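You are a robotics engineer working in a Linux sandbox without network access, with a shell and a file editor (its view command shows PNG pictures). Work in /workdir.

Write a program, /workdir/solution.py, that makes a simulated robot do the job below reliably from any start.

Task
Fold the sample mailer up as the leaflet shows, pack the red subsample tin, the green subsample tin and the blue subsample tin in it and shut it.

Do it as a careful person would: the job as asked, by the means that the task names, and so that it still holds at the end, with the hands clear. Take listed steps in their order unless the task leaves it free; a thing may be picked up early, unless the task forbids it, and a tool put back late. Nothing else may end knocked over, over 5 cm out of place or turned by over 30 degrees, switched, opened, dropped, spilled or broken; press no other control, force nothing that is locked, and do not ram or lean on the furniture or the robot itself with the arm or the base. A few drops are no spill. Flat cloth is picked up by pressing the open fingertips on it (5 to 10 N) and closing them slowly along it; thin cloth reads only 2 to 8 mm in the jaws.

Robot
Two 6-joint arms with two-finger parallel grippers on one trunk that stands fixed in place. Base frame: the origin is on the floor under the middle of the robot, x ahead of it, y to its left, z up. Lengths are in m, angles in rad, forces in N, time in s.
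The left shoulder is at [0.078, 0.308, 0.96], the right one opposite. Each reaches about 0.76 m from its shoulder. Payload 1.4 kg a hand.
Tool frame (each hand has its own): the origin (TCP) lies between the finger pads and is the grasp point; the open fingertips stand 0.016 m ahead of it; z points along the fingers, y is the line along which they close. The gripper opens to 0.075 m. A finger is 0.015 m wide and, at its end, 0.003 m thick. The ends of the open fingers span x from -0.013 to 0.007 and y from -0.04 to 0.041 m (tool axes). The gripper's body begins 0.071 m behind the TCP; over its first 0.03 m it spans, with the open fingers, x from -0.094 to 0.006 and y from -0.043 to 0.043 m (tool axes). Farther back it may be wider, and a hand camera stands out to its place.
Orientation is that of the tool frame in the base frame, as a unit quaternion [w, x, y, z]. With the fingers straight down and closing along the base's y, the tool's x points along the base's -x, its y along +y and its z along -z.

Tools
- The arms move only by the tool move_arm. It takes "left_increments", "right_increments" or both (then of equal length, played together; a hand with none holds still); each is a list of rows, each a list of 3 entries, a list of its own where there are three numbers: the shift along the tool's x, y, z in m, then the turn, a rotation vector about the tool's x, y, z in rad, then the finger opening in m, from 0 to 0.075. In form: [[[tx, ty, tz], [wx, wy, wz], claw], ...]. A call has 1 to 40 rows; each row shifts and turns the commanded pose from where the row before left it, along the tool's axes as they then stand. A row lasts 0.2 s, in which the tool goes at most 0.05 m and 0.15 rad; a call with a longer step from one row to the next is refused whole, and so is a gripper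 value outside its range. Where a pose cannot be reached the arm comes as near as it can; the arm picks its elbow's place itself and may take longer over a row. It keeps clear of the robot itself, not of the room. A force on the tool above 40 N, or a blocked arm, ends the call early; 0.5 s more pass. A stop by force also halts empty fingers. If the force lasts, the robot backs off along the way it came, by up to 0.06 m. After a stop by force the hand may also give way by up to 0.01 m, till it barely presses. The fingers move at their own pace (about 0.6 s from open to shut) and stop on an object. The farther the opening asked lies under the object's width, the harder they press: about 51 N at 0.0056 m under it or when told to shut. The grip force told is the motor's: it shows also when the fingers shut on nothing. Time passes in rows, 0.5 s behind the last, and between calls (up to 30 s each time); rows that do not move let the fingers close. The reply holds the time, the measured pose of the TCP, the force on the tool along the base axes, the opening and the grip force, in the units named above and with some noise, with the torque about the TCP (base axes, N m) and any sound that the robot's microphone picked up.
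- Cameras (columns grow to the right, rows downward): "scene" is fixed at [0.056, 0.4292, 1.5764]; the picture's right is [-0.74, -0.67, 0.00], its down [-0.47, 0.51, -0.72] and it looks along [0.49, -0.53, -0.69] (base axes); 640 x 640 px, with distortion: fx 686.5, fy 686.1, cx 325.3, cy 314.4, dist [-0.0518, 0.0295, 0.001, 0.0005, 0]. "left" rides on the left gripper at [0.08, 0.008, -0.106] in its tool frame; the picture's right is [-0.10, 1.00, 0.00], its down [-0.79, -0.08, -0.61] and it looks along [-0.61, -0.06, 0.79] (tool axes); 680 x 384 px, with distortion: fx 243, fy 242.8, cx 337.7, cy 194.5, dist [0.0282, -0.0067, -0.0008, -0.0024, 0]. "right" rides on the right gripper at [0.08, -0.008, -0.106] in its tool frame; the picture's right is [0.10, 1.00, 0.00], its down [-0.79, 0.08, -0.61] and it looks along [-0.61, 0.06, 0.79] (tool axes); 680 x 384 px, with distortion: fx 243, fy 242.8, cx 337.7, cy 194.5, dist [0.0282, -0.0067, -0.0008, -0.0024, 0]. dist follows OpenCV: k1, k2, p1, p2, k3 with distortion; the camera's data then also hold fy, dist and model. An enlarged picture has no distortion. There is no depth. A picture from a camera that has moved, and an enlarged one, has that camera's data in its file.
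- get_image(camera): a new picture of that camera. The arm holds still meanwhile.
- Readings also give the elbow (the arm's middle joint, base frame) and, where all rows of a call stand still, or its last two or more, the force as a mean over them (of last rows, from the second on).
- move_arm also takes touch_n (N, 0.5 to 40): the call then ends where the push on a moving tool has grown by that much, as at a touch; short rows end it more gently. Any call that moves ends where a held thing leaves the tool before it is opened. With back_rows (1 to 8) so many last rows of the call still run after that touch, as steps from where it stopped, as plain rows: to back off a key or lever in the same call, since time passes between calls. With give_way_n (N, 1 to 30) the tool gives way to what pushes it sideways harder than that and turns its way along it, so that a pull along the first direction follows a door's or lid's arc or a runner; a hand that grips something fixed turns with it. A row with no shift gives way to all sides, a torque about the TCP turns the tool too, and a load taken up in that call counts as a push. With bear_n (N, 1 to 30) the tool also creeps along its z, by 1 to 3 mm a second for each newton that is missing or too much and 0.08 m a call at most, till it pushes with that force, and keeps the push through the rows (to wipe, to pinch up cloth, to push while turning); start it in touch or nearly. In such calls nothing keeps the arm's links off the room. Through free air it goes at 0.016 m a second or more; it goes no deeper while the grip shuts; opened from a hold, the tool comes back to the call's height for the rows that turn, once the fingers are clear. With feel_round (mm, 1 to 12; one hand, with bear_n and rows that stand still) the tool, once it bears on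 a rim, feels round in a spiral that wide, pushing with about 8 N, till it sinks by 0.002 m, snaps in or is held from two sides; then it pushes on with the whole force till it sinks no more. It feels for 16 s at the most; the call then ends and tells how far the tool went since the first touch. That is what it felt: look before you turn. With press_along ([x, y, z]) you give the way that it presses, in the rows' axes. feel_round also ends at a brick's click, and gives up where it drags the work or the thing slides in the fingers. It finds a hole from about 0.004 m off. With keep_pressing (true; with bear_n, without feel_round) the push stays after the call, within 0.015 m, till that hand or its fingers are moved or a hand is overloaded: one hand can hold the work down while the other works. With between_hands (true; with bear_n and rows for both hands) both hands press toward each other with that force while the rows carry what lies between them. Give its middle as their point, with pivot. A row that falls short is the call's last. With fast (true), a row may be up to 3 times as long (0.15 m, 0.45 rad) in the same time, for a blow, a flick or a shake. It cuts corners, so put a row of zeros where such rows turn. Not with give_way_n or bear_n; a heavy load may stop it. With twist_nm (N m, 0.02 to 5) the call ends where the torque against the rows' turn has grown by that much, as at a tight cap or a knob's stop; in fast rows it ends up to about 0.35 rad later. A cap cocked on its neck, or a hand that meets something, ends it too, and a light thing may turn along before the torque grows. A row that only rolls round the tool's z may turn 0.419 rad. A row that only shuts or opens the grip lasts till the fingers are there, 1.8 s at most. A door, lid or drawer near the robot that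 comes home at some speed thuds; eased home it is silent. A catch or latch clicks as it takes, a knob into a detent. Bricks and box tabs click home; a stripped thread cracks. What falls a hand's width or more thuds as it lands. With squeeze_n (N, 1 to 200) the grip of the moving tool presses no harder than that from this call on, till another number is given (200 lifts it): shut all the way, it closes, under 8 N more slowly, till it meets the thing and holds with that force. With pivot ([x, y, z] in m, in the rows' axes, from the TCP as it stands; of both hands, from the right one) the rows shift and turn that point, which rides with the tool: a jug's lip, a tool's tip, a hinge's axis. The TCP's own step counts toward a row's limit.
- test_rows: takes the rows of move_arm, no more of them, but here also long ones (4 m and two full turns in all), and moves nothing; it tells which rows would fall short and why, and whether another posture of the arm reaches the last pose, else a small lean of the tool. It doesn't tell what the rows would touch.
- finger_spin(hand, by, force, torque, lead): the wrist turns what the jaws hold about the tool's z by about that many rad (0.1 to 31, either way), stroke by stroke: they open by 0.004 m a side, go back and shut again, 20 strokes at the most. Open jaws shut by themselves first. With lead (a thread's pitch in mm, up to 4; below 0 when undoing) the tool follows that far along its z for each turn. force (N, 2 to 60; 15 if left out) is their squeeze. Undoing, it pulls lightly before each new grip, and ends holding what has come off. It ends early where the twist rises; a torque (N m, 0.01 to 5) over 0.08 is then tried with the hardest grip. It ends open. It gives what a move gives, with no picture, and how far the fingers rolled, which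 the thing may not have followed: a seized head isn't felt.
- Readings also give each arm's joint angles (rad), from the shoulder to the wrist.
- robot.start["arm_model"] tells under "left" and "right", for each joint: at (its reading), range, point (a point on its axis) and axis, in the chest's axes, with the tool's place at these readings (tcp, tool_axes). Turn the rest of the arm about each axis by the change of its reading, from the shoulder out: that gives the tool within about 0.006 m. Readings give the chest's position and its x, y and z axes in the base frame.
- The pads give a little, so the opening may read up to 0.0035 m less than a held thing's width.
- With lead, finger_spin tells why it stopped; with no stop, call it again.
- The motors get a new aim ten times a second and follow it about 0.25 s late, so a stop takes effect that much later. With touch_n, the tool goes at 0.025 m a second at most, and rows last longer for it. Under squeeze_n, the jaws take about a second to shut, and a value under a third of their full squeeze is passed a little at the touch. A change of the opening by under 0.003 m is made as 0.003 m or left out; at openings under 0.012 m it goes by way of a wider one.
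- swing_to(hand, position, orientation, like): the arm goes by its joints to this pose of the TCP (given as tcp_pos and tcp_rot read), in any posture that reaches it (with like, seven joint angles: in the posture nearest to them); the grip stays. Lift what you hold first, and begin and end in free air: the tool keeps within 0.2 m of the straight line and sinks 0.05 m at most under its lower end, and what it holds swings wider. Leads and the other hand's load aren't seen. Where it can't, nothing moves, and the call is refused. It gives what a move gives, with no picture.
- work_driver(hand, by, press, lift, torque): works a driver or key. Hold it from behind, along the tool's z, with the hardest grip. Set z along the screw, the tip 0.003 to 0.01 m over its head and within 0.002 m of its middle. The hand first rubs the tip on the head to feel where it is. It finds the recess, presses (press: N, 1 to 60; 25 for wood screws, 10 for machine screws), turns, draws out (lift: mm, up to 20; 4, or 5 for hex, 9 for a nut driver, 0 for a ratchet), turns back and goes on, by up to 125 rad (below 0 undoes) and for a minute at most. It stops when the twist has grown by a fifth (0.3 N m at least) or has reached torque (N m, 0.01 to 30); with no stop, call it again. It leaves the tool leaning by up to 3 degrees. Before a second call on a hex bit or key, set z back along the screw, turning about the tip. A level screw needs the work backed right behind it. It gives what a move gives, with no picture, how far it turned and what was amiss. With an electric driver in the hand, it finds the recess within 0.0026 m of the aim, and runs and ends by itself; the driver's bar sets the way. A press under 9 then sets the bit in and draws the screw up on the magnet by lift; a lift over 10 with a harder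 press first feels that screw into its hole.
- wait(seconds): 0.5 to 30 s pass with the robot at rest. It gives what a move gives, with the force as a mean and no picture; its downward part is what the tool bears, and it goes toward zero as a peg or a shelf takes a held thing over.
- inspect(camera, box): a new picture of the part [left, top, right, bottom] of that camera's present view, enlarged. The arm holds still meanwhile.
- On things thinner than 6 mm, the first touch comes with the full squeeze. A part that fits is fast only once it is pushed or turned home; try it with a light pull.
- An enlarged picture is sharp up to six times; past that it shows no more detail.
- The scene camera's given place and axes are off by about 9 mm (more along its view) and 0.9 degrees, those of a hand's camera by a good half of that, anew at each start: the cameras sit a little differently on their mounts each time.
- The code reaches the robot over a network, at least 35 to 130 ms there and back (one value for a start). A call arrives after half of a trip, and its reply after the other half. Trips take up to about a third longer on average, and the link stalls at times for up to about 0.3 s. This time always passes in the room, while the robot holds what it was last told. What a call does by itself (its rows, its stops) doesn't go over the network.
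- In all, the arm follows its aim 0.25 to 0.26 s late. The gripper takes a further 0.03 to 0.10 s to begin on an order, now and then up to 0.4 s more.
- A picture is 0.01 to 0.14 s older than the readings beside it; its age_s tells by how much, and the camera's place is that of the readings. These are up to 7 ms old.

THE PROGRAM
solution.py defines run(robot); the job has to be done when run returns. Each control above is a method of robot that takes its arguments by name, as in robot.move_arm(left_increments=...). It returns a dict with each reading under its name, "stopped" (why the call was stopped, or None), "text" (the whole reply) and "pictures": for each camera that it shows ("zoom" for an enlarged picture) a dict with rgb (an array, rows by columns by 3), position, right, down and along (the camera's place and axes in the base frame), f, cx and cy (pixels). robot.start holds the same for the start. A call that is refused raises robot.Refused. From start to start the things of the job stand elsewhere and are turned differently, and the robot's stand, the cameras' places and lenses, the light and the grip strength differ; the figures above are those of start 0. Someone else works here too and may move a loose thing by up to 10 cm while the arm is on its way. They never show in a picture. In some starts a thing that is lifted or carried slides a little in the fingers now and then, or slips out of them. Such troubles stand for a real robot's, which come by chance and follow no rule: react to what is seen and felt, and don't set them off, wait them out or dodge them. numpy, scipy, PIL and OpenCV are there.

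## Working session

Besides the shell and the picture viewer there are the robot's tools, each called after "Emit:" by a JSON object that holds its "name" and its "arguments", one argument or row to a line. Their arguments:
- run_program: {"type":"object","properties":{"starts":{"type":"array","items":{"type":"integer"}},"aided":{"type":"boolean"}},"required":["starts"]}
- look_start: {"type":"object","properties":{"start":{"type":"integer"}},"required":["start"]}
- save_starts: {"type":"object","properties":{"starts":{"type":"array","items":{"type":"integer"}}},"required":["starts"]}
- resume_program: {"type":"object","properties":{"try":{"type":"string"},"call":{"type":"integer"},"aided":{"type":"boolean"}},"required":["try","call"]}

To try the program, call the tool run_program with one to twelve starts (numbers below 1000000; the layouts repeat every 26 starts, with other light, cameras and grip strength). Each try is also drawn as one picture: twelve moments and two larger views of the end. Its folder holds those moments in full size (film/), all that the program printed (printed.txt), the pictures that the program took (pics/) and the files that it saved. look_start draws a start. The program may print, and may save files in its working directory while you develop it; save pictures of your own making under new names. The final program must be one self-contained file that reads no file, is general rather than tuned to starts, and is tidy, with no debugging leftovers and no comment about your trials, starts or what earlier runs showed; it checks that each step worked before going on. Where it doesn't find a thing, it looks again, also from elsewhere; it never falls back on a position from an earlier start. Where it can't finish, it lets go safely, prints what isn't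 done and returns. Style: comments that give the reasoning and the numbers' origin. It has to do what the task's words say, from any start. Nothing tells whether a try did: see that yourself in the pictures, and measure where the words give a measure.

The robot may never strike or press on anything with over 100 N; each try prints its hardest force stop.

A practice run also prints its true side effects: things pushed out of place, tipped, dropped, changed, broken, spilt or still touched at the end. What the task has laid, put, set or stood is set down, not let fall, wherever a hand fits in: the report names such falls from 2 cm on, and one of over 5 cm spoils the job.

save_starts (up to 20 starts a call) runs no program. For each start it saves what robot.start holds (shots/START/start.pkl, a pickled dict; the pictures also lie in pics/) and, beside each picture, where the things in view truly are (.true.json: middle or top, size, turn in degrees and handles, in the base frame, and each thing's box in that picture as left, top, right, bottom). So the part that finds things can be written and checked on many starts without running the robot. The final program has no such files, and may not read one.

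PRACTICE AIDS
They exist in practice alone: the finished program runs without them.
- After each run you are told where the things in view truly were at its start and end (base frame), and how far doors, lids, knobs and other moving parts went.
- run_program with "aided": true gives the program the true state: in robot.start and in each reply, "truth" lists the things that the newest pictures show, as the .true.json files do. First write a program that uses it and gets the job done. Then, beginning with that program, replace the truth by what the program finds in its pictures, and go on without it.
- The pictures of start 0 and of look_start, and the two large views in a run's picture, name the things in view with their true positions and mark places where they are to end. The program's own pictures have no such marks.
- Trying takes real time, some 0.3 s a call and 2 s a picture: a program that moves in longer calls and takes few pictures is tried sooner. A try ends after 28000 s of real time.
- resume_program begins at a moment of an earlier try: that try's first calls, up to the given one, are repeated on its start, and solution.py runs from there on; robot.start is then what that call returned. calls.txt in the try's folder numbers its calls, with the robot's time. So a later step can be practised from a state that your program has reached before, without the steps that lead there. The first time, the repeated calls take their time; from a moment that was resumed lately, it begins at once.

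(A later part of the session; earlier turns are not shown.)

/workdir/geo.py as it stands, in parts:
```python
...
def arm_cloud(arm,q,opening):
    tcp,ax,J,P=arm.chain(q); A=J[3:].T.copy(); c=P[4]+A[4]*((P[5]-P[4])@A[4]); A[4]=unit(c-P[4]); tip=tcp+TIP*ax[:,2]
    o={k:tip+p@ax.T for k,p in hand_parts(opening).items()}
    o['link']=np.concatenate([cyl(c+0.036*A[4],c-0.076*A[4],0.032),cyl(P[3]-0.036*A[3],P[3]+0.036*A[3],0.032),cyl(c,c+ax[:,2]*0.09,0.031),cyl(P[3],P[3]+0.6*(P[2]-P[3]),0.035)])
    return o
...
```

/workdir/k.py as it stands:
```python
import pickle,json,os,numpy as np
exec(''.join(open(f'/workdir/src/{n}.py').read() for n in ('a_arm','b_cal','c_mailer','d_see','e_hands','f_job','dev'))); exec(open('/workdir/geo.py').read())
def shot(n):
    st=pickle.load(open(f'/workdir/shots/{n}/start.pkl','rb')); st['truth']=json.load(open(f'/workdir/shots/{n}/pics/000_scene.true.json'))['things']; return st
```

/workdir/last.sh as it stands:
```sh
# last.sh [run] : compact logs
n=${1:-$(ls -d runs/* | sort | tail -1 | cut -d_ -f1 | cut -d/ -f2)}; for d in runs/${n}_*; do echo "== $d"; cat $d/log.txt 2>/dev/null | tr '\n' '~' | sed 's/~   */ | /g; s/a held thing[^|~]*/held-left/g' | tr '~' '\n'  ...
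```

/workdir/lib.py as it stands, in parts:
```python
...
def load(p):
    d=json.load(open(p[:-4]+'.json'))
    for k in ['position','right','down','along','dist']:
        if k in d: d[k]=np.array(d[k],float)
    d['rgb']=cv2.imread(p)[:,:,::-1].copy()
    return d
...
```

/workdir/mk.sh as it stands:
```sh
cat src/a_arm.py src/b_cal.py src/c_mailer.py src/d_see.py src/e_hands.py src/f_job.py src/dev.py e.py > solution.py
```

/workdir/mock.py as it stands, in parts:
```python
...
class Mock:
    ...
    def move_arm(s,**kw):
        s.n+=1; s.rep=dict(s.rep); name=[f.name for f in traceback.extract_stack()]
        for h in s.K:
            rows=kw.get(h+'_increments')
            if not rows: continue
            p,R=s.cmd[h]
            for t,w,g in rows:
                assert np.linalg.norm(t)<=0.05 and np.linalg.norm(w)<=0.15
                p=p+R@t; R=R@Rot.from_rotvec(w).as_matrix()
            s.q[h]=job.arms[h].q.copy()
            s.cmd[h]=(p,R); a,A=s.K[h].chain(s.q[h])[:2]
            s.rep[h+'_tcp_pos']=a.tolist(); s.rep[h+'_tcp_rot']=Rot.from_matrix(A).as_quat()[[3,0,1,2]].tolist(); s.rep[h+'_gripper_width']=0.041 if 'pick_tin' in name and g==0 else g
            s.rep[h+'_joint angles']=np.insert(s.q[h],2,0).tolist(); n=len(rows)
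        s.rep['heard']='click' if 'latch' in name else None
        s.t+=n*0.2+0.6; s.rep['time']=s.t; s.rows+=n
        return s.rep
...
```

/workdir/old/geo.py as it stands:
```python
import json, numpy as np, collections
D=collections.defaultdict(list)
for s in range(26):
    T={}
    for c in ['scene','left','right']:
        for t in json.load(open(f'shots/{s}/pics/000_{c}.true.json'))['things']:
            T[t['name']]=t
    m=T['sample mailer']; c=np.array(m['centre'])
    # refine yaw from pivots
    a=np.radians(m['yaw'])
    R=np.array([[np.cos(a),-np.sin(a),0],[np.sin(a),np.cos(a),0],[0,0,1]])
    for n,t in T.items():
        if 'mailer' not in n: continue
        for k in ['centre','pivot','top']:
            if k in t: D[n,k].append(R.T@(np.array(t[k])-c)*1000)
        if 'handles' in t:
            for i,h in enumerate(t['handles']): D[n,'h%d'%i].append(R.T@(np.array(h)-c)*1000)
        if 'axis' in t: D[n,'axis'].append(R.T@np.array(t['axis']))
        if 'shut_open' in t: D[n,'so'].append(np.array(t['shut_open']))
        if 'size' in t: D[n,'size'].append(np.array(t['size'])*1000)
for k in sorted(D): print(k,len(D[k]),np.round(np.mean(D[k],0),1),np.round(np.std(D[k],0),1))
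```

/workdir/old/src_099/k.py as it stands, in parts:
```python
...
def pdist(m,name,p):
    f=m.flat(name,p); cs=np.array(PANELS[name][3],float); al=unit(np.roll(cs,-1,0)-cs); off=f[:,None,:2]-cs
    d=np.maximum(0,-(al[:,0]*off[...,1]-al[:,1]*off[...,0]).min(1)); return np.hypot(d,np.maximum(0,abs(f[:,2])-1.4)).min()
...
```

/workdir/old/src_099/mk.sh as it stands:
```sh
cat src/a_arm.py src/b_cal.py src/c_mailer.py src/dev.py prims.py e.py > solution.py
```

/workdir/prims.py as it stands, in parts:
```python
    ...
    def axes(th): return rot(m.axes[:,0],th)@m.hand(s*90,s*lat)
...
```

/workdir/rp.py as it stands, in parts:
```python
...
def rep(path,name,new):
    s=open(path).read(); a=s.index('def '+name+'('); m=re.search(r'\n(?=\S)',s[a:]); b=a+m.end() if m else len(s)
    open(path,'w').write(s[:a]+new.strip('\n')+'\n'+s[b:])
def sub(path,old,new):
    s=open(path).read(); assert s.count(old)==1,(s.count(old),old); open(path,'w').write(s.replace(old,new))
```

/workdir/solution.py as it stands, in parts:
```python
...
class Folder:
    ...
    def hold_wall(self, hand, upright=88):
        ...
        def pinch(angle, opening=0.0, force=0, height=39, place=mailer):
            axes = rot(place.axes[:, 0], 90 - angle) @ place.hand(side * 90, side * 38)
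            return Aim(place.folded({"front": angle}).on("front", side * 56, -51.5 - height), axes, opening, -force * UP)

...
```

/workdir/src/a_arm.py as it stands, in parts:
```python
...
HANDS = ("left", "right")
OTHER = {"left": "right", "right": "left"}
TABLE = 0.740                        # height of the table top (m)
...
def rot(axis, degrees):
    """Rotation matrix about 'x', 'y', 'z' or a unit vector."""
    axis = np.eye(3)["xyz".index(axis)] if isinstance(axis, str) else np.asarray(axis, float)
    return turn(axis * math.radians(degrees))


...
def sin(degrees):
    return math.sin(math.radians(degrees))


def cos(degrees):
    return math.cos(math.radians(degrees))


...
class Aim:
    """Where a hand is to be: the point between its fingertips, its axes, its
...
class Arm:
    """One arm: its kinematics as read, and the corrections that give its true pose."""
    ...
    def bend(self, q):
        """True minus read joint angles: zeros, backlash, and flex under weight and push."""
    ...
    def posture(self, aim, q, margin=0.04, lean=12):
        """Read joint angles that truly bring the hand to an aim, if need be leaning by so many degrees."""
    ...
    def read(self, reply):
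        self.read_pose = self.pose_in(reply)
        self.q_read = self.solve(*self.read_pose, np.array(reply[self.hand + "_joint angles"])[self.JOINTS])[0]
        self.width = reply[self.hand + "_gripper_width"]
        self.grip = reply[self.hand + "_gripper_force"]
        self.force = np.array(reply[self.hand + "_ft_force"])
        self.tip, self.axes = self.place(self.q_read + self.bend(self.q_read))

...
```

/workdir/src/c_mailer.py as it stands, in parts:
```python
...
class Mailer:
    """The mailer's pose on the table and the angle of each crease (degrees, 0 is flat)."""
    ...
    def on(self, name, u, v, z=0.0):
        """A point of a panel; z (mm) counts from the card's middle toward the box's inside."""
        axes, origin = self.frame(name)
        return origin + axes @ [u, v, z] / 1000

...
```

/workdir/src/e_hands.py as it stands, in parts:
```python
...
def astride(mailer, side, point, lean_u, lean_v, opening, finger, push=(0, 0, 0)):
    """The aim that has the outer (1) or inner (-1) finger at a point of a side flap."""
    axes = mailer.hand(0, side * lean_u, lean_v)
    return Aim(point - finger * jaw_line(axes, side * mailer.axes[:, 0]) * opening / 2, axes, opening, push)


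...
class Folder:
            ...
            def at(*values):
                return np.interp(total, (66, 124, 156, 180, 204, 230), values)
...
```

```bash
cd /workdir && cat geo.py t_lr.py rp.py; cat src/d_see.py
```

```text
# hand / link point clouds for offline clearance checks
_HC={}
def hand_parts(opening):
    k=round(opening*500)
    if k not in _HC:
        w=k; P={}
        def box(x0,x1,y0,y1,b0,b1,d=7):
            g=np.array(np.meshgrid(*[np.linspace(a,b,max(2,int(abs(b-a)/d)+1)) for a,b in ((x0,x1),(y0,y1),(b0,b1))])).reshape(3,-1).T
            return g[np.isin(g[:,0],(x0,x1))|np.isin(g[:,1],(y0,y1))|np.isin(g[:,2],(b0,b1))]
        def fin(bs): return np.unique(np.concatenate([box(np.interp(b,(0,40,60),(-6,-40,-94)),6,s*w,s*(w+np.interp(b,(0,20,40,55),(2.5,7,12.5,22))),b,b,6) for b in bs for s in (1,-1)]),axis=0)
        P['tip']=fin(range(0,28,4)); P['fing']=fin(range(30,56,5))
        P['body']=np.r_[box(-94,6,-43,43,60,100,10),box(-94,6,-w-27,w+27,55,70,10)]
        P['cam']=np.r_[box(-10,80,-12,12,132,140,12),box(72,104,-20,20,118,150,10)]
        _HC[k]={n:p*[1,1,-1]/1000 for n,p in P.items()}
    return _HC[k]
def cyl(a,b,r,n=12):
    d=unit(b-a); e=unit(np.cross(d,[0.3,0.5,0.8])); f=np.cross(d,e); t=np.linspace(0,6.283,n,endpoint=False)
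    ring=r*(np.outer(np.cos(t),e)+np.outer(np.sin(t),f))
    return np.concatenate([a+k*(b-a)+ring for k in np.linspace(0,1,2+int(np.linalg.norm(b-a)/0.018))])
def arm_cloud(arm,q,opening):
    tcp,ax,J,P=arm.chain(q); A=J[3:].T.copy(); c=P[4]+A[4]*((P[5]-P[4])@A[4]); A[4]=unit(c-P[4]); tip=tcp+TIP*ax[:,2]
    o={k:tip+p@ax.T for k,p in hand_parts(opening).items()}
    o['link']=np.concatenate([cyl(c+0.036*A[4],c-0.076*A[4],0.032),cyl(P[3]-0.036*A[3],P[3]+0.036*A[3],0.032),cyl(c,c+ax[:,2]*0.09,0.031),cyl(P[3],P[3]+0.6*(P[2]-P[3]),0.035)])
    return o
_OUT={n:(np.array(PANELS[n][3],float),unit(np.roll(np.array(PANELS[n][3],float),-1,0)-np.array(PANELS[n][3],float))) for n in PANELS}
def pdist(m,name,p):
    f=m.flat(name,p); cs,al=_OUT[name]; keep=abs(f[:,2])<25
    if not keep.any(): return 25
    f=f[keep]; off=f[:,None,:2]-cs
    d=np.maximum(0,-(al[:,0]*off[...,1]-al[:,1]*off[...,0]).min(1)); return np.hypot(d,np.maximum(0,abs(f[:,2])-1.4)).min()
exec(open('k.py').read())
from scipy.spatial import cKDTree
M=pickle.load(open('runs/116_start14/moves.pkl','rb')); A={h:Arm(shot(14),h) for h in HANDS}; q={}
for x in M:
    q[x['h']]=x['q']+x['err']
    if 384<=x['call']<=400:
        C={h:arm_cloud(A[h],q[h],0.01) for h in HANDS}
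        d=min((cKDTree(C['left'][a]).query(C['right'][b])[0].min(),a,b) for a in C['left'] for b in C['right'])
        print(x['call'],x['h'],x['by'],round(d[0]*1000),d[1:],np.round(q['left'],2),np.round(q['right'],2))
import re
def rep(path,name,new):
    s=open(path).read(); a=s.index('def '+name+'('); m=re.search(r'\n(?=\S)',s[a:]); b=a+m.end() if m else len(s)
    open(path,'w').write(s[:a]+new.strip('\n')+'\n'+s[b:])
def sub(path,old,new):
    s=open(path).read(); assert s.count(old)==1,(s.count(old),old); open(path,'w').write(s.replace(old,new))


# ---------------------------------------------------------------- seeing the folds

def outline_samples(spacing=8.0):
    """Points along both faces' edges of all panels: panel, place (mm), direction, and whether on its crease."""
    rows = []
    for number, (name, (parent, way, crease, outline)) in enumerate(PANELS.items()):
        children = [(way, crease) for mother, way, crease, _ in PANELS.values() if mother == name]
        for a, b in zip(np.array(outline), np.roll(outline, -1, 0)):
            count, middle = max(1, round(np.linalg.norm(b - a) / spacing)), (a + b) / 2
            if not any(abs(middle @ way - crease) < 0.5 for way, crease in children):
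                creased = parent is not None and abs(middle @ way - crease) < 0.5
                rows += [(number, [*(a + (b - a) * (k + 0.5) / count), face], [*(b - a) / count, 0], creased)
                         for k in range(count) for face in (1.4, -1.4)]
    return [np.array(column) for column in zip(*rows)]


EDGE_PANEL, EDGE_PLACE, EDGE_ALONG, EDGE_CREASED = outline_samples()
# Every outline is given ten corners, by splitting its last side, so that all are worked on at once.
OUTLINES = np.array([[(*corner, 0) for corner in [*outline, *np.linspace(outline[-1], outline[0], 12 - len(outline))[1:-1]]]
                     for *_, outline in PANELS.values()]) / 1000


class Shape:
    """The mailer's panels and edges in the base frame."""

    def __init__(self, mailer):
        axes, origins = (np.array(column) for column in zip(*map(mailer.frame, PANELS)))
        self.corners = OUTLINES @ axes.transpose(0, 2, 1) + origins[:, None]
        self.normals = axes[:, :, 2]
        self.points = np.einsum("nij,nj->ni", axes[EDGE_PANEL], EDGE_PLACE / 1000) + origins[EDGE_PANEL]
        self.along = np.einsum("nij,nj->ni", axes[EDGE_PANEL], EDGE_ALONG / 1000)
        # A crease shows as an edge only once it is bent, and less surely than a cut.
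        bent = np.abs([mailer.angles[name] for name in PANELS])[EDGE_PANEL]
        self.weights = np.where(EDGE_CREASED, np.clip((bent - 15) / 30, 0, 0.7), 1)

    def across(self, eye, rays):
        """Per panel, which rays from the eye pass through it; and how far each panel's plane is from the eye."""
        corners = self.corners - eye
        heights = (corners[:, 0] * self.normals).sum(1)
        sides = np.cross(corners, np.roll(corners, -1, 1)) * np.sign(heights)[:, None, None]
        return (sides.transpose(1, 0, 2).astype(np.float32) @ rays.T.astype(np.float32)).min(0) > 0, heights


def hand_hulls(arm, own):
    """Convex point sets that hold a hand's fingers and body, and for the other hand its wrist and camera."""
    def box(*spans):
        return np.array(list(itertools.product(*spans))) / 1000

    half = arm.width * 500
    parts = [np.concatenate([box((8, wide), (side * (half - 2), side * (half + thick)), (back,)) for back, wide, thick in pair])
             for side in (1, -1) for pair in (((3, -8, 4), (-40, -42, 15)), ((-40, -42, 15), (-62, -96, 29)))]
    parts.append(box((12, -96), (-50, 50), (-68, -110)))
    if not own:
        parts += [box((-38, 38), (-38, 38), (-100, -280)), box((0, 108), (-24, 24), (-112, -155))]
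    return [arm.tip + part @ arm.axes.T for part in parts]


def tints(rgb):
    """Redness and, as its imaginary part, yellowness: log ratios of the channels, which shade leaves nearly alone."""
    return -np.diff(np.log(rgb + 2), axis=-1) @ np.array([1, 1j], np.complex64)


def grid(xs, ys, z=0.0):
    """Points over the table, z above it."""
    return np.stack(np.broadcast_arrays(np.array(xs)[:, None], np.array(ys), TABLE + z), -1)


def table_tint(views):
    """How a camera renders the grey table: the commonest tint near neutral in the table's middle."""
    colours = []
    for view in views:
        pixels, shown = view.project(grid(np.arange(0.42, 0.62, 0.01), np.arange(-0.45, 0.4, 0.01)))
        colours.append(view.sample(pixels)[shown])
    colours = np.concatenate(colours)
    tint, grey = tints(colours[(colours.min(1) > 65) & (colours.max(1) < 235)]), 0.03 + 0.1j
    for window in (0.2, 0.15, 0.1, 0.07):
        grey = np.append(tint[np.abs(tint - grey) < window], grey).mean()
    return np.complex64(grey)


class Evidence:
    """What a picture says of where there is card and where edges run."""

    def __init__(self, view, grey, hulls):
        self.view = view
        self.free = np.ones(view.rgb.shape[:2], np.uint8)
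        for hull in hulls:
            cv2.fillConvexPoly(self.free, cv2.convexHull(view.project(hull)[0].astype(np.int32)), 0)
        smooth = cv2.GaussianBlur(view.rgb, (0, 0), 1.6)
        self.tint, self.bright = tints(view.rgb) - grey, view.rgb.max(2)
        tint, bright = tints(smooth) - grey, smooth[..., 1]
        # By this measure card is 0.09 to 0.2 browner than the table; floor and walls 0.04, the table's rim 0.3.
        brown = tint.real - 0.3 * tint.imag
        exposed = np.clip(np.minimum(bright - 12, 252 - smooth[..., 0]) / 25, 0, 1)
        self.card = np.clip(np.minimum(brown - 0.055, 0.24 - brown) / 0.025, -1, 1) * exposed * self.free
        row, column = np.nonzero(self.card[3::7, 3::7])
        self.rays, self.ray_card = view.rays(7 * np.c_[column, row] + 3), self.card[3::7, 3::7][row, column]
        # Slopes of brightness and of redness, as shares of the steepest slope nearby.
        slopes = np.dstack([cv2.Sobel(image, cv2.CV_32F, *order, scale=1 / 8) for image in (
            np.log(cv2.GaussianBlur(view.rgb.mean(2), (0, 0), 0.8) + 10), 2 * tint.real * bright / (bright + 25))
            for order in ((1, 0), (0, 1))])
        steep = np.linalg.norm(slopes, axis=2)
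        self.slopes = slopes / (cv2.dilate(steep, np.ones((7, 7))) + 0.012 + 2 * np.median(steep))[..., None]

    def at(self, points, *images):
        """Whether points show, clear of the hands, and the images' values there (else 0)."""
        pixels, shown = self.view.project(points)
        column, row = np.moveaxis((pixels + 0.5) * shown[..., None], -1, 0).astype(int)
        shown &= self.free[row, column] > 0
        return [shown] + [image[row, column] * shown for image in images]

    def edges(self, shape, eye, offsets):
        """The edge points that the picture shows, with their normals in it and their weights; and
        for offsets along the normals, how many pixels those are and how clear an edge runs there."""
        pixels, shown = self.view.project(shape.points, eye)
        index = np.flatnonzero(shown & (shape.weights > 0))
        index = index[self.free[tuple(pixels[index, ::-1].astype(int).T)] > 0]
        rays = shape.points[index] - eye
        through, heights = shape.across(eye, rays)
        index = index[~(through & ((shape.normals @ rays.T - heights[:, None]) * np.sign(heights)[:, None] > 0.0005)).any(0)]
        points, pixels = shape.points[index], pixels[index].astype(np.float32)
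        along = (10 * (self.view.project(points + 0.1 * shape.along[index], eye)[0] - pixels)).astype(np.float32)
        length = np.linalg.norm(along, axis=1) + 1e-3
        normal = np.c_[along[:, 1], -along[:, 0]] / length[:, None]
        # What is near the camera shows a millimetre's error as more pixels.
        shifts = np.outer(offsets, np.maximum(1, self.view.picture["f"] / 1500 / np.linalg.norm(points - eye, axis=1))).astype(np.float32)
        where = pixels + shifts[..., None] * normal
        slopes = cv2.remap(self.slopes, where[..., 0], where[..., 1], cv2.INTER_LINEAR) if len(index) else where[..., [0] * 4]
        clear = np.hypot((slopes[..., :2] * normal).sum(2), (slopes[..., 2:] * normal).sum(2))
        # Edges that fall on the same line of the picture share their weight.
        crowd = 1
        for way in (along / length[:, None] ** 2, normal / (shifts[-1] + 1.5)[:, None]):
            crowd = crowd * np.maximum(0, 1 - np.abs(pixels @ way.T - (pixels * way).sum(1)))
        weights = shape.weights[index] * np.minimum(length / 8, 1) / crowd.sum(1)
        return index, normal, weights, shifts, clear * (1 - 0.3 * (offsets / offsets[-1])[:, None] ** 2)

    def score(self, shape, eye, reach):
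        _, _, weights, _, clear = self.edges(shape, eye, np.linspace(-reach, reach, 5))
        return 0.15 * self.ray_card @ shape.across(eye, self.rays)[0].any(0) + 2.2 * weights @ (clear.max(0) - 0.35)


# Turning a panel while the next one out keeps its bearing.
COUPLES = [("back", "lid"), ("lid", "tuck")] + [(f"{hand} {a}", f"{hand} {b}") for hand in HANDS
                                               for a, b in (("outer", "top"), ("outer", "inner"), ("top", "inner"))]


class Fit:
    """The search for the pose and angles that explain the pictures best.

    It works on x, the departure from a guess: u and v (mm), yaw and the creases
    (degrees), and how far each camera truly lies from where it is reckoned (mm).
    """

    def __init__(self, evidence, guess, expected, fixed):
        self.evidence, self.guess = evidence, guess
        self.names = [name for name in PANELS if name != "base" and name not in fixed]
        self.worked = [name for name in self.names if name in expected]
        # A crease that was left alone has seldom moved by more than a few degrees.
        self.spread = np.r_[15, 15, 6, [12 if name in expected else 4 for name in self.names], [1.5] * 3 * len(evidence)]
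        self.weight = np.r_[2, 2, 2, [1.5 if name in expected else 3 for name in self.names], [4] * 3 * len(evidence)]
        self.unit = dict(zip(["u", "v", "yaw", *self.names], np.eye(len(self.spread))))
        self.x, self.reach, self.top = 0 * self.spread, None, None

    def mailer(self, x):
        angles = {name: self.guess.angles[name] + change for name, change in zip(self.names, x[3:])}
        return Mailer(self.guess.at(x[0], x[1], 0), self.guess.yaw + x[2], {**self.guess.angles, **angles})

    def eyes(self, x):
        return [evidence.view.place + slip / 1000 for evidence, slip in zip(self.evidence, x[len(self.unit):].reshape(-1, 3))]

    def score(self, x):
        shape = Shape(self.mailer(x))
        return (sum(evidence.score(shape, eye, self.reach) for evidence, eye in zip(self.evidence, self.eyes(x)))
                - self.weight @ np.log1p((x / self.spread) ** 2) - 3000 * max(0, TABLE - 0.001 - shape.corners[..., 2].min()))

    def within(self, reach):
        """Go on with edges counting within so many pixels."""
        self.reach = reach
        self.top = self.score(self.x)

    def consider(self, xs):
        scores = [self.score(x) for x in xs]
        better = max(scores) > self.top
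        if better:
            self.top, self.x = max(scores), xs[int(np.argmax(scores))]
        return better

    def climb(self, *sizes):
        """Shift and turn the whole mailer in steps of so many mm, for as long as that helps."""
        for size in sizes:
            steps = size * np.array([self.unit["u"], self.unit["v"], self.unit["yaw"] / 2])
            while self.consider(self.x + np.r_[steps, -steps]):
                pass

    def scan(self, names, span):
        """Try each of these creases over a span of degrees. Returns whether one has moved far."""
        before = self.x
        for change in [self.unit[name] for name in names] + [self.unit[a] - self.unit[b] for a, b in COUPLES if {a, b} <= set(names)]:
            self.consider(self.x + np.outer(np.arange(-span, span + 1, 4), change))
        return np.abs(self.x - before).max() > 6

    def drawn(self, x, reach):
        """One least-squares step that draws the edge points to the clearest edges near them."""
        shape = Shape(self.mailer(x))
        motion = np.array([Shape(self.mailer(x + 0.1 * unit)).points - shape.points for unit in self.unit.values()]) * 10
        stiffness = self.weight / (self.spread ** 2 + x ** 2)
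        normal, right_side = np.diag(stiffness), -stiffness * x
        for number, (evidence, eye) in enumerate(zip(self.evidence, self.eyes(x))):
            index, across, weights, shifts, clear = evidence.edges(shape, eye, np.linspace(-reach, reach, 13))
            points = shape.points[index] + np.r_[np.zeros((1, 3)), np.eye(3) * 1e-4][:, None]
            pixels = evidence.view.project(points, eye)[0]
            gain = ((pixels[1:] - pixels[0]) * across).sum(2) * 1e4      # pixels along the normal per m
            slopes = np.zeros((len(x), len(index)))
            slopes[:len(motion)] = np.einsum("knj,jn->kn", motion[:, index], gain)
            slopes[len(motion) + 3 * number:][:3] = -gain / 1000
            weights = weights * np.maximum(clear.max(0) - 0.3, 0) / shifts[-1] ** 2 * 3
            normal += slopes * weights @ slopes.T
            right_side += slopes @ (weights * shifts[clear.argmax(0), np.arange(len(index))])
        return x + np.linalg.solve(normal, right_side)

    def refine(self, *reaches):
        steps = [self.x]
        for reach in reaches:
            steps.append(self.drawn(steps[-1], reach))
        self.consider(steps[2:])

    def run(self):
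        self.within(5)
        self.scan(self.worked, 60)
        self.climb(12, 6)
        self.scan(self.worked, 60)
        self.climb(6, 3)
        self.within(3)
        self.refine(8, 8, 6, 6, 4, 4)
        for _ in range(2):
            moved = self.scan(self.names, 48) | self.scan(self.worked, 108)
            self.refine(5, 4, 4, 3, 3)
            if not moved:
                break
        self.within(1.5)
        self.refine(3, 3, 2, 2, 2)
        return self

    def agreement(self):
        """The share of the fitted edges that lie on edges in the pictures."""
        shape, offsets = Shape(self.mailer(self.x)), np.linspace(-2, 2, 5)
        edges = [evidence.edges(shape, eye, offsets) for evidence, eye in zip(self.evidence, self.eyes(self.x))]
        return sum(weights @ (clear.max(0) > 0.35) for _, _, weights, _, clear in edges) / (3 + sum(edge[2].sum() for edge in edges))


def find_flat(evidence, near, reach, swing):
    """Where the flat blank covers most card, within reach (m) and swing (degrees) of a pose.

    The cameras need not be calibrated: each may see it 20 mm from where the others do.
    """
    step, half, count = 0.005, 56, round(reach / 0.005)
    offsets = np.arange(-half - count, half + count + 1) * step
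    table = grid(*(near.at(*MIDDLE)[:2, None] + offsets))
    maps = [each.at(table, each.card)[1].astype(np.float32) for each in evidence]
    best = -np.inf, None, None
    for yaw in near.yaw + np.arange(-swing, swing + 1, 3):
        blank = np.zeros((2 * half + 1,) * 2, np.float32)
        for corners in (OUTLINES - MIDDLE / 1000) @ rot("z", yaw).T:
            cv2.fillConvexPoly(blank, np.round(corners[:, 1::-1] / step + half).astype(np.int32), 1)
        covers = [cv2.matchTemplate(each, blank, cv2.TM_CCORR) for each in maps]
        cover = sum(0.2 * each + 0.8 * cv2.dilate(each, np.ones((9, 9))) for each in covers)
        best = max(best, (cover.max(), wrap(yaw), np.unravel_index(cover.argmax(), cover.shape)))
    cover, yaw, (row, column) = best
    if cover < 0.25 * blank.sum():
        return None
    return Mailer(table[row + half, column + half] - rot("z", yaw) @ MIDDLE / 1000, yaw)


# ---------------------------------------------------------------- seeing the table and the tins

def front_edge(evidence):
    """The x of the table's front edge before the robot, found by its wooden rim, which is 10 mm wide."""
    xs, ys, best = np.arange(0.19, 0.45, 0.002), np.arange(-0.4, 0.35, 0.01), []
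    for skew in np.arange(-0.08, 0.081, 0.01):
        points = grid(xs, ys) + np.outer(skew * (ys + 0.05), [1, 0, 0])
        step = 0
        for each in evidence:
            shown, tint, bright = each.at(points, each.tint, each.bright)
            step += ((tint.real > 0.3)[:-4] & (shown & (np.abs(tint) < 0.15) & (bright > 50))[4:]).sum(1)
        step = np.convolve(step, [1, 2, 3, 2, 1], "same")
        best.append((step.max(), xs[step.argmax() + 2] - 0.01))
    count, edge = max(best)
    if count < 200:
        raise Trouble("the table's edge is not seen")
    return edge


def is_bare(evidence, spot, radius, covered):
    """Whether some picture shows nothing but plain table round a spot, apart from what is known to cover it."""
    steps = np.arange(-radius, radius + 0.001, 0.005)
    points = grid(spot[0] + steps, spot[1] + steps)
    points = points[(np.linalg.norm(points - spot, axis=2) <= radius) & ~covered(points)]
    for each in evidence:
        shown, tint, bright = each.at(points, each.tint, each.bright)
        if shown.all() and (not len(points) or np.abs(tint).max() < 0.13 and bright.min() > max(50, 0.72 * bright.max())):
            return True
    return False


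# A tin is 42 mm wide and 19 high. Its lid has this tint against the table, round a white label 30 mm wide.
TIN_TOP = 0.019
LID_TINTS = {"red": 0.87 + 0.2j, "green": -0.43 + 0.48j, "blue": -0.31 - 0.5j}
COLOURS = tuple(LID_TINTS)


def lid_mask(evidence, colour):
    share = evidence.tint / LID_TINTS[colour]
    return (share.real > 0.38) & (np.abs(share.imag) < 0.45 * share.real) & (evidence.bright > 30) & (evidence.free > 0)


def tin_guesses(evidence, colour):
    """The places on the table where a picture has a patch of a lid's colour and about its size, likeliest first."""
    view, guesses = evidence.view, []
    mask = cv2.morphologyEx(lid_mask(evidence, colour).astype(np.uint8), cv2.MORPH_CLOSE, np.ones((3, 3)))
    for outline in cv2.findContours(mask, cv2.RETR_EXTERNAL, cv2.CHAIN_APPROX_NONE)[0]:
        middle, sides, _ = cv2.minAreaRect(outline)
        ray = view.rays(np.array([middle]))[0]
        depth = (TABLE + 0.015 - view.place[2]) / min(ray[2], -1e-3)
        x, y, _ = view.place + depth * ray
        length, width = np.array([max(sides), min(sides)]) * depth / view.picture["f"]
        if 0.2 < x < 0.9 and -0.7 < y < 0.6 and 0.02 < length < 0.085 and width > 0.006:
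            guesses.append((abs(length - 0.046), x, y))
    return [np.array([x, y, TABLE]) for _, x, y in sorted(guesses)]


def round_tin(point):
    return grid(point[0] + np.array([-0.05, 0.05]), point[1] + np.array([-0.05, 0.05]), TIN_TOP)


def tin_near(evidence, colour, guess):
    """Where within 35 mm of a guess a coloured ring lies round a plain label, and how plainly (up to 1)."""
    steps = np.arange(-56, 57) / 1000
    shown, lid = evidence.at(grid(guess[0] + steps, guess[1] + steps, TIN_TOP), lid_mask(evidence, colour))
    radius = np.hypot(*np.mgrid[-21:22, -21:22])

    def share(image, region):
        return cv2.matchTemplate(image.astype(np.float32), (region / region.sum()).astype(np.float32), cv2.TM_CCORR)

    ring, label = (radius > 15.5) & (radius < 21), radius < 14.5
    plain = (share(lid, ring) - 1.5 * share(lid, label)) / np.maximum(share(shown, ring), 0.7)
    best = np.unravel_index(plain.argmax(), plain.shape)
    return np.r_[guess[:2] + (np.array(best) - 35) / 1000, TABLE], plain.max()
```

```bash
cd /workdir && python3 - <<'E'
from rp import sub
sub('mock.py',"s.rep['heard']='click' if 'latch' in name else None","s.rep['heard']='click' if any(f.f_code.co_name=='latch' and f.f_locals.get('lean')==24 for f,_ in traceback.walk_stack(None)) else None")
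E
sh mk.sh; for p in "56 38" "56 45" "62 42" ; do set -- $p; sed "s/side \* 90, side \* 38)/side * 90, side * $2)/; s/side \* 56, -51.5 - height/side * $1, -51.5 - height/" -i solution.py; echo "== $p"; python3 mock.py 14 c | grep -E "ok|:.*(LR|lean|shelf)|Trouble|reach" | cut -c1-110; sh mk.sh; done
```

```text
== 56 38
14 ok calls 407 time 901 rows 2883 pics 96
    crack_back>crack_back:r LR 20
    raise_fron>raise_front:r shelf 19, LR 17
    raise_fron>raise_front/crank:r LR 12
    roll_side>roll_side/latch:l LR 22
    roll_side>roll_side:l LR 22
    roll_side>roll_side/latch:r LR 12
    roll_side>roll_side:r LR 11
== 56 45
14 ok calls 407 time 899 rows 2874 pics 96
    crack_back>crack_back:r LR 20
    raise_fron>raise_front:r shelf 19, LR 17
    raise_fron>raise_front/crank:r LR 12
    roll_side>roll_side/latch:l LR 28
    roll_side>roll_side:l LR 27
    roll_side>roll_side/latch:r LR 15
    roll_side>roll_side:r LR 14
== 62 42
14 ok calls 407 time 898 rows 2869 pics 96
    crack_back>crack_back:r LR 20
    raise_fron>raise_front:r shelf 19, LR 17
    raise_fron>raise_front/crank:r LR 12
    roll_side>roll_side/latch:l LR 27
    roll_side>roll_side:l LR 26
    roll_side>roll_side/latch:r LR 14
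    roll_side>roll_side:r LR 13
```

```bash
cd /workdir && cat > t_latch.py <<'E'
exec(open('k.py').read())
from scipy.spatial import cKDTree
A={h:Arm(shot(14),h) for h in HANDS}
def go(hand,lean,lv,v,hl,hu,yaw=-96,x=0.42,dv=0,spin=0):
    m=Mailer([x,-0.03,TABLE],yaw,{'front':88,'back':85,'lid':0}); side=A[hand].side; o=OTHER[hand]; so=-side
    hold=Aim(m.on('front',so*hu,-51.5-39),rot(m.axes[:,0],2)@m.hand(so*90,so*hl),0.003)
    depth=(14+9.5*sin(lean))/cos(lean); width=9.5*cos(lean)+depth*sin(lean)
    a=astride(m,side,m.at(side*85.1,v,61-depth),-lean,lv,width/1000,-1)
    C={}
    for h,aim,op in((hand,a,width/1000),(o,hold,0.003)):
        arm=A[h]; q=arm.posture(Aim(m.at(arm.side*200,-70,150),m.hand(0),0),arm.q); q=arm.posture(aim,q); C[h]=arm_cloud(arm,q+arm.bend(q),op)
    d=sorted((round(cKDTree(C[hand][a]).query(C[o][b])[0].min()*1000),a,b) for a in C[hand] for b in C[o])[:2]
    al=np.concatenate(list(C[hand].values())); ho=np.concatenate(list(C[o].values()))
    return d,{n:round(pdist(m,n,al)) for n in('lid',hand+' wing','front','back')},'hz',round((ho[:,2].min()-TABLE)*1000)
for hand in HANDS:
    for kw in (dict(),dict(lean=19),dict(lv=-20),dict(lv=-33),dict(v=-8),dict(hl=46),dict(hl=46,lv=-20,v=-12),dict(yaw=-90),dict(yaw=-100)):
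        print(hand,kw,*go(hand,**{**dict(lean=24,lv=-27,v=-18,hl=38,hu=56),**kw}))
E
python3 t_latch.py
```

```text
left {} [(16, 'link', 'body'), (19, 'link', 'link')] {'lid': 13, 'left wing': 22, 'front': 16, 'back': 58} hz 36
left {'lean': 19} [(31, 'link', 'body'), (32, 'link', 'link')] {'lid': 15, 'left wing': 22, 'front': 17, 'back': 63} hz 36
left {'lv': -20} [(23, 'link', 'body'), (24, 'link', 'link')] {'lid': 3, 'left wing': 11, 'front': 20, 'back': 48} hz 36
left {'lv': -33} [(12, 'link', 'body'), (28, 'link', 'link')] {'lid': 22, 'left wing': 48, 'front': 13, 'back': 68} hz 36
left {'v': -8} [(17, 'link', 'link'), (18, 'link', 'body')] {'lid': 3, 'left wing': 13, 'front': 25, 'back': 53} hz 36
left {'hl': 46} [(24, 'link', 'body'), (43, 'link', 'link')] {'lid': 13, 'left wing': 22, 'front': 16, 'back': 58} hz 36
left {'hl': 46, 'lv': -20, 'v': -12} [(37, 'link', 'body'), (48, 'link', 'link')] {'lid': 0, 'left wing': 5, 'front': 26, 'back': 44} hz 36
left {'yaw': -90} [(10, 'link', 'body'), (26, 'link', 'link')] {'lid': 13, 'left wing': 22, 'front': 16, 'back': 58} hz 36
left {'yaw': -100} [(17, 'link', 'link'), (20, 'link', 'body')] {'lid': 13, 'left wing': 22, 'front': 16, 'back': 58} hz 36
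right {} [(5, 'link', 'body'), (25, 'link', 'link')] {'lid': 13, 'right wing': 22, 'front': 16, 'back': 58} hz 36
right {'lean': 19} [(22, 'link', 'body'), (36, 'body', 'body')] {'lid': 15, 'right wing': 22, 'front': 17, 'back': 63} hz 36
right {'lv': -20} [(14, 'link', 'body'), (19, 'link', 'link')] {'lid': 3, 'right wing': 11, 'front': 20, 'back': 48} hz 36
right {'lv': -33} [(5, 'link', 'body'), (22, 'link', 'link')] {'lid': 22, 'right wing': 48, 'front': 13, 'back': 68} hz 36
right {'v': -8} [(14, 'link', 'body'), (21, 'link', 'link')] {'lid': 3, 'right wing': 13, 'front': 25, 'back': 53} hz 36
right {'hl': 46} [(16, 'link', 'body'), (45, 'link', 'link')] {'lid': 13, 'right wing': 22, 'front': 16, 'back': 58} hz 36
right {'hl': 46, 'lv': -20, 'v': -12} [(28, 'link', 'body'), (45, 'link', 'link')] {'lid': 0, 'right wing': 5, 'front': 26, 'back': 44} hz 36
right {'yaw': -90} [(17, 'link', 'body'), (17, 'link', 'link')] {'lid': 13, 'right wing': 22, 'front': 16, 'back': 58} hz 36
right {'yaw': -100} [(3, 'link', 'body'), (27, 'link', 'link')] {'lid': 13, 'right wing': 22, 'front': 16, 'back': 58} hz 36
```

```bash
cd /workdir && python3 - <<'E'
import pickle,glob
for f in sorted(glob.glob('runs/*/moves.pkl')):
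    try: M=pickle.load(open(f,'rb'))
    except Exception: continue
    out=[];n=0
    for x in M:
        if x['by'][-1]=='latch':
            if x['kw'].get('swing')==0.04: n+=1; h=x['h']
        elif n: out.append(h[0]+str(n)); n=0
    if out: print(f.split('/')[1],out,end='; ')
E
grep -c . runs/116_start3/log.txt; sh last.sh 116 260 | grep -A75 start3 | head -70
```

```text
114_start14 ['l1', 'r1']; 114_start15 ['l3']; 116_start14 ['l3']; 116_start17 ['l1', 'r1']; 116_start3 ['l1', 'r3']; 98
== runs/116_start3
0 find the mailer and the tins | cal [ 1. -1.] -0.1 12 / 12 miss 0.7 | no green 34 | tins(7) r[0.5  0.23] g[0.53 0.31] b[ 0.64 -0.33] | edge 0.288 near -10 blank [ 0.47 -0.07] -98
36 put the red tin aside | tins(4) r[0 1]
54 slide the blank within reach | 61 M1,4,-1    
61 calibrate the arms | cal [ 0. -1.] -0.0 16 / 16 miss 1.1 | tins(5) r[-1  1] g[-2  1] b[-1  2]
98 crease the left side flap | 110 M-2,3,-1 liw=12   
110 crease the right side flap | 122 M0,3,-1 riw=13   
122 crease the front wall | 134 M0,-1,-1 fw=1   
134 crease the front wall | 146 M-1,-6,-1 fw=6   
146 crease the back wall | 153 M-1,-6,-1     | 169 M1,-3,-0 fw=10 bw=29   
169 raise the front wall | 186 M2,-1,1 fw=50   
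186 raise the back wall | 193 M2,-2,1     | KEY 212 the left forearm leant on something, up to 4 N  | KEY 213 the left forearm leant on something, up to 4 N  | 217 M1,-6,0 bw=136 rlw=-18    | 231 M-2,4,0 bw=88 rbe=-16 rlw=-4 lbe=-16   
231 fold the right back ear in | 243 M-7,5,1 fw=87 bw=84    | 255 M-7,5,1 rbe=57   
255 fold the right back ear in | 266 M-6,5,0 bw=76 rbe=84   
266 fold the right front ear in | 280 M-6,5,0 rfe=79   
280 fold the left back ear in | 286 M-2,19,-2 fw=50    | 298 M6,-0,-1 fw=88    | 311 M6,-0,-1 bw=87 lbe=57   
311 fold the left back ear in | 321 M6,-0,-0 bw=77 lbe=78   
321 fold the left front ear in | 335 M6,0,-0 lfe=81   
335 raise the left side wall | 354 M6,0,-0 low=49 lwt=2 liw=13   
354 stand the back wall up | 362 M7,1,-0 bw=88 lbe=83   
362 roll the left inner wall down till it clicks | 386 M6,1,-0 low=91 lwt=86 liw=58 lwt!98 liw!45 lbe!89   | SOUND 393 click | 398 M6,-1,0 low=90 lwt=83 liw=97   
398 raise the right side wall | 404 M4,1,1     | 415 M5,-1,1 fw=88    | 434 M5,-0,1 row=48 rwt=2 riw=15   
434 roll the right inner wall down till it clicks | 452 M5,0,1 rfe=84 row=91 rwt=79 riw=60 rwt!99 riw!39 rbe!90 ag0.76 WIDE | STOP 456 row 1 (right hand): the held thing left the t | SOUND 461 click | 468 M7,-1,1 row=90 rwt=83 riw=97  ag0.77 WIDE
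468 open the lid wide | 479 M6,-1,1 l=-18  ag0.76 WIDE
479 pack the red tin | 485 M6,-1,0     | 496 M8,-1,0     | 506 M6,-1,0     | tins(3) r[-5  0]
509 pack the green tin | 520 M7,-1,1     | 530 M6,-1,0     | tins(3) g[-5  7]
533 pack the blue tin | 544 M5,-2,0 l=-22    | 554 M6,-1,0     | no blue 557 | tins(4) b[-1 -3]
558 crease the right wing | 569 M-0,-6,1 fw=90  ag0.76  | 584 M-2,-5,1 l=-15 tf=-6 rlw=53  ag0.75 WIDE
584 fold the right wing in | 596 M-2,-5,1 l=-15 rlw=98  ag0.74 
596 crease the left wing | 602 M-1,-6,0     | 613 M5,-9,1 fw=92  ag0.78  | 626 M6,-9,0 l=-13 llw=56  ag0.77 
626 fold the left wing in | 638 M6,-8,0 l=-12 llw=95  ag0.79 
638 fold the tuck flap | 650 M6,-8,-0 l=-10 tf=50  ag0.75 
650 shut the lid | 656 M8,-4,-0   ag0.80  | 676 M8,-4,-0 l=16 tf=125  ag0.79  | TROUBLE 694 the mailer is not seen shut/look/measure/measure
GIVEN UP the mailer is not seen
calls 698 pics 170 time 1312 real 1358
```

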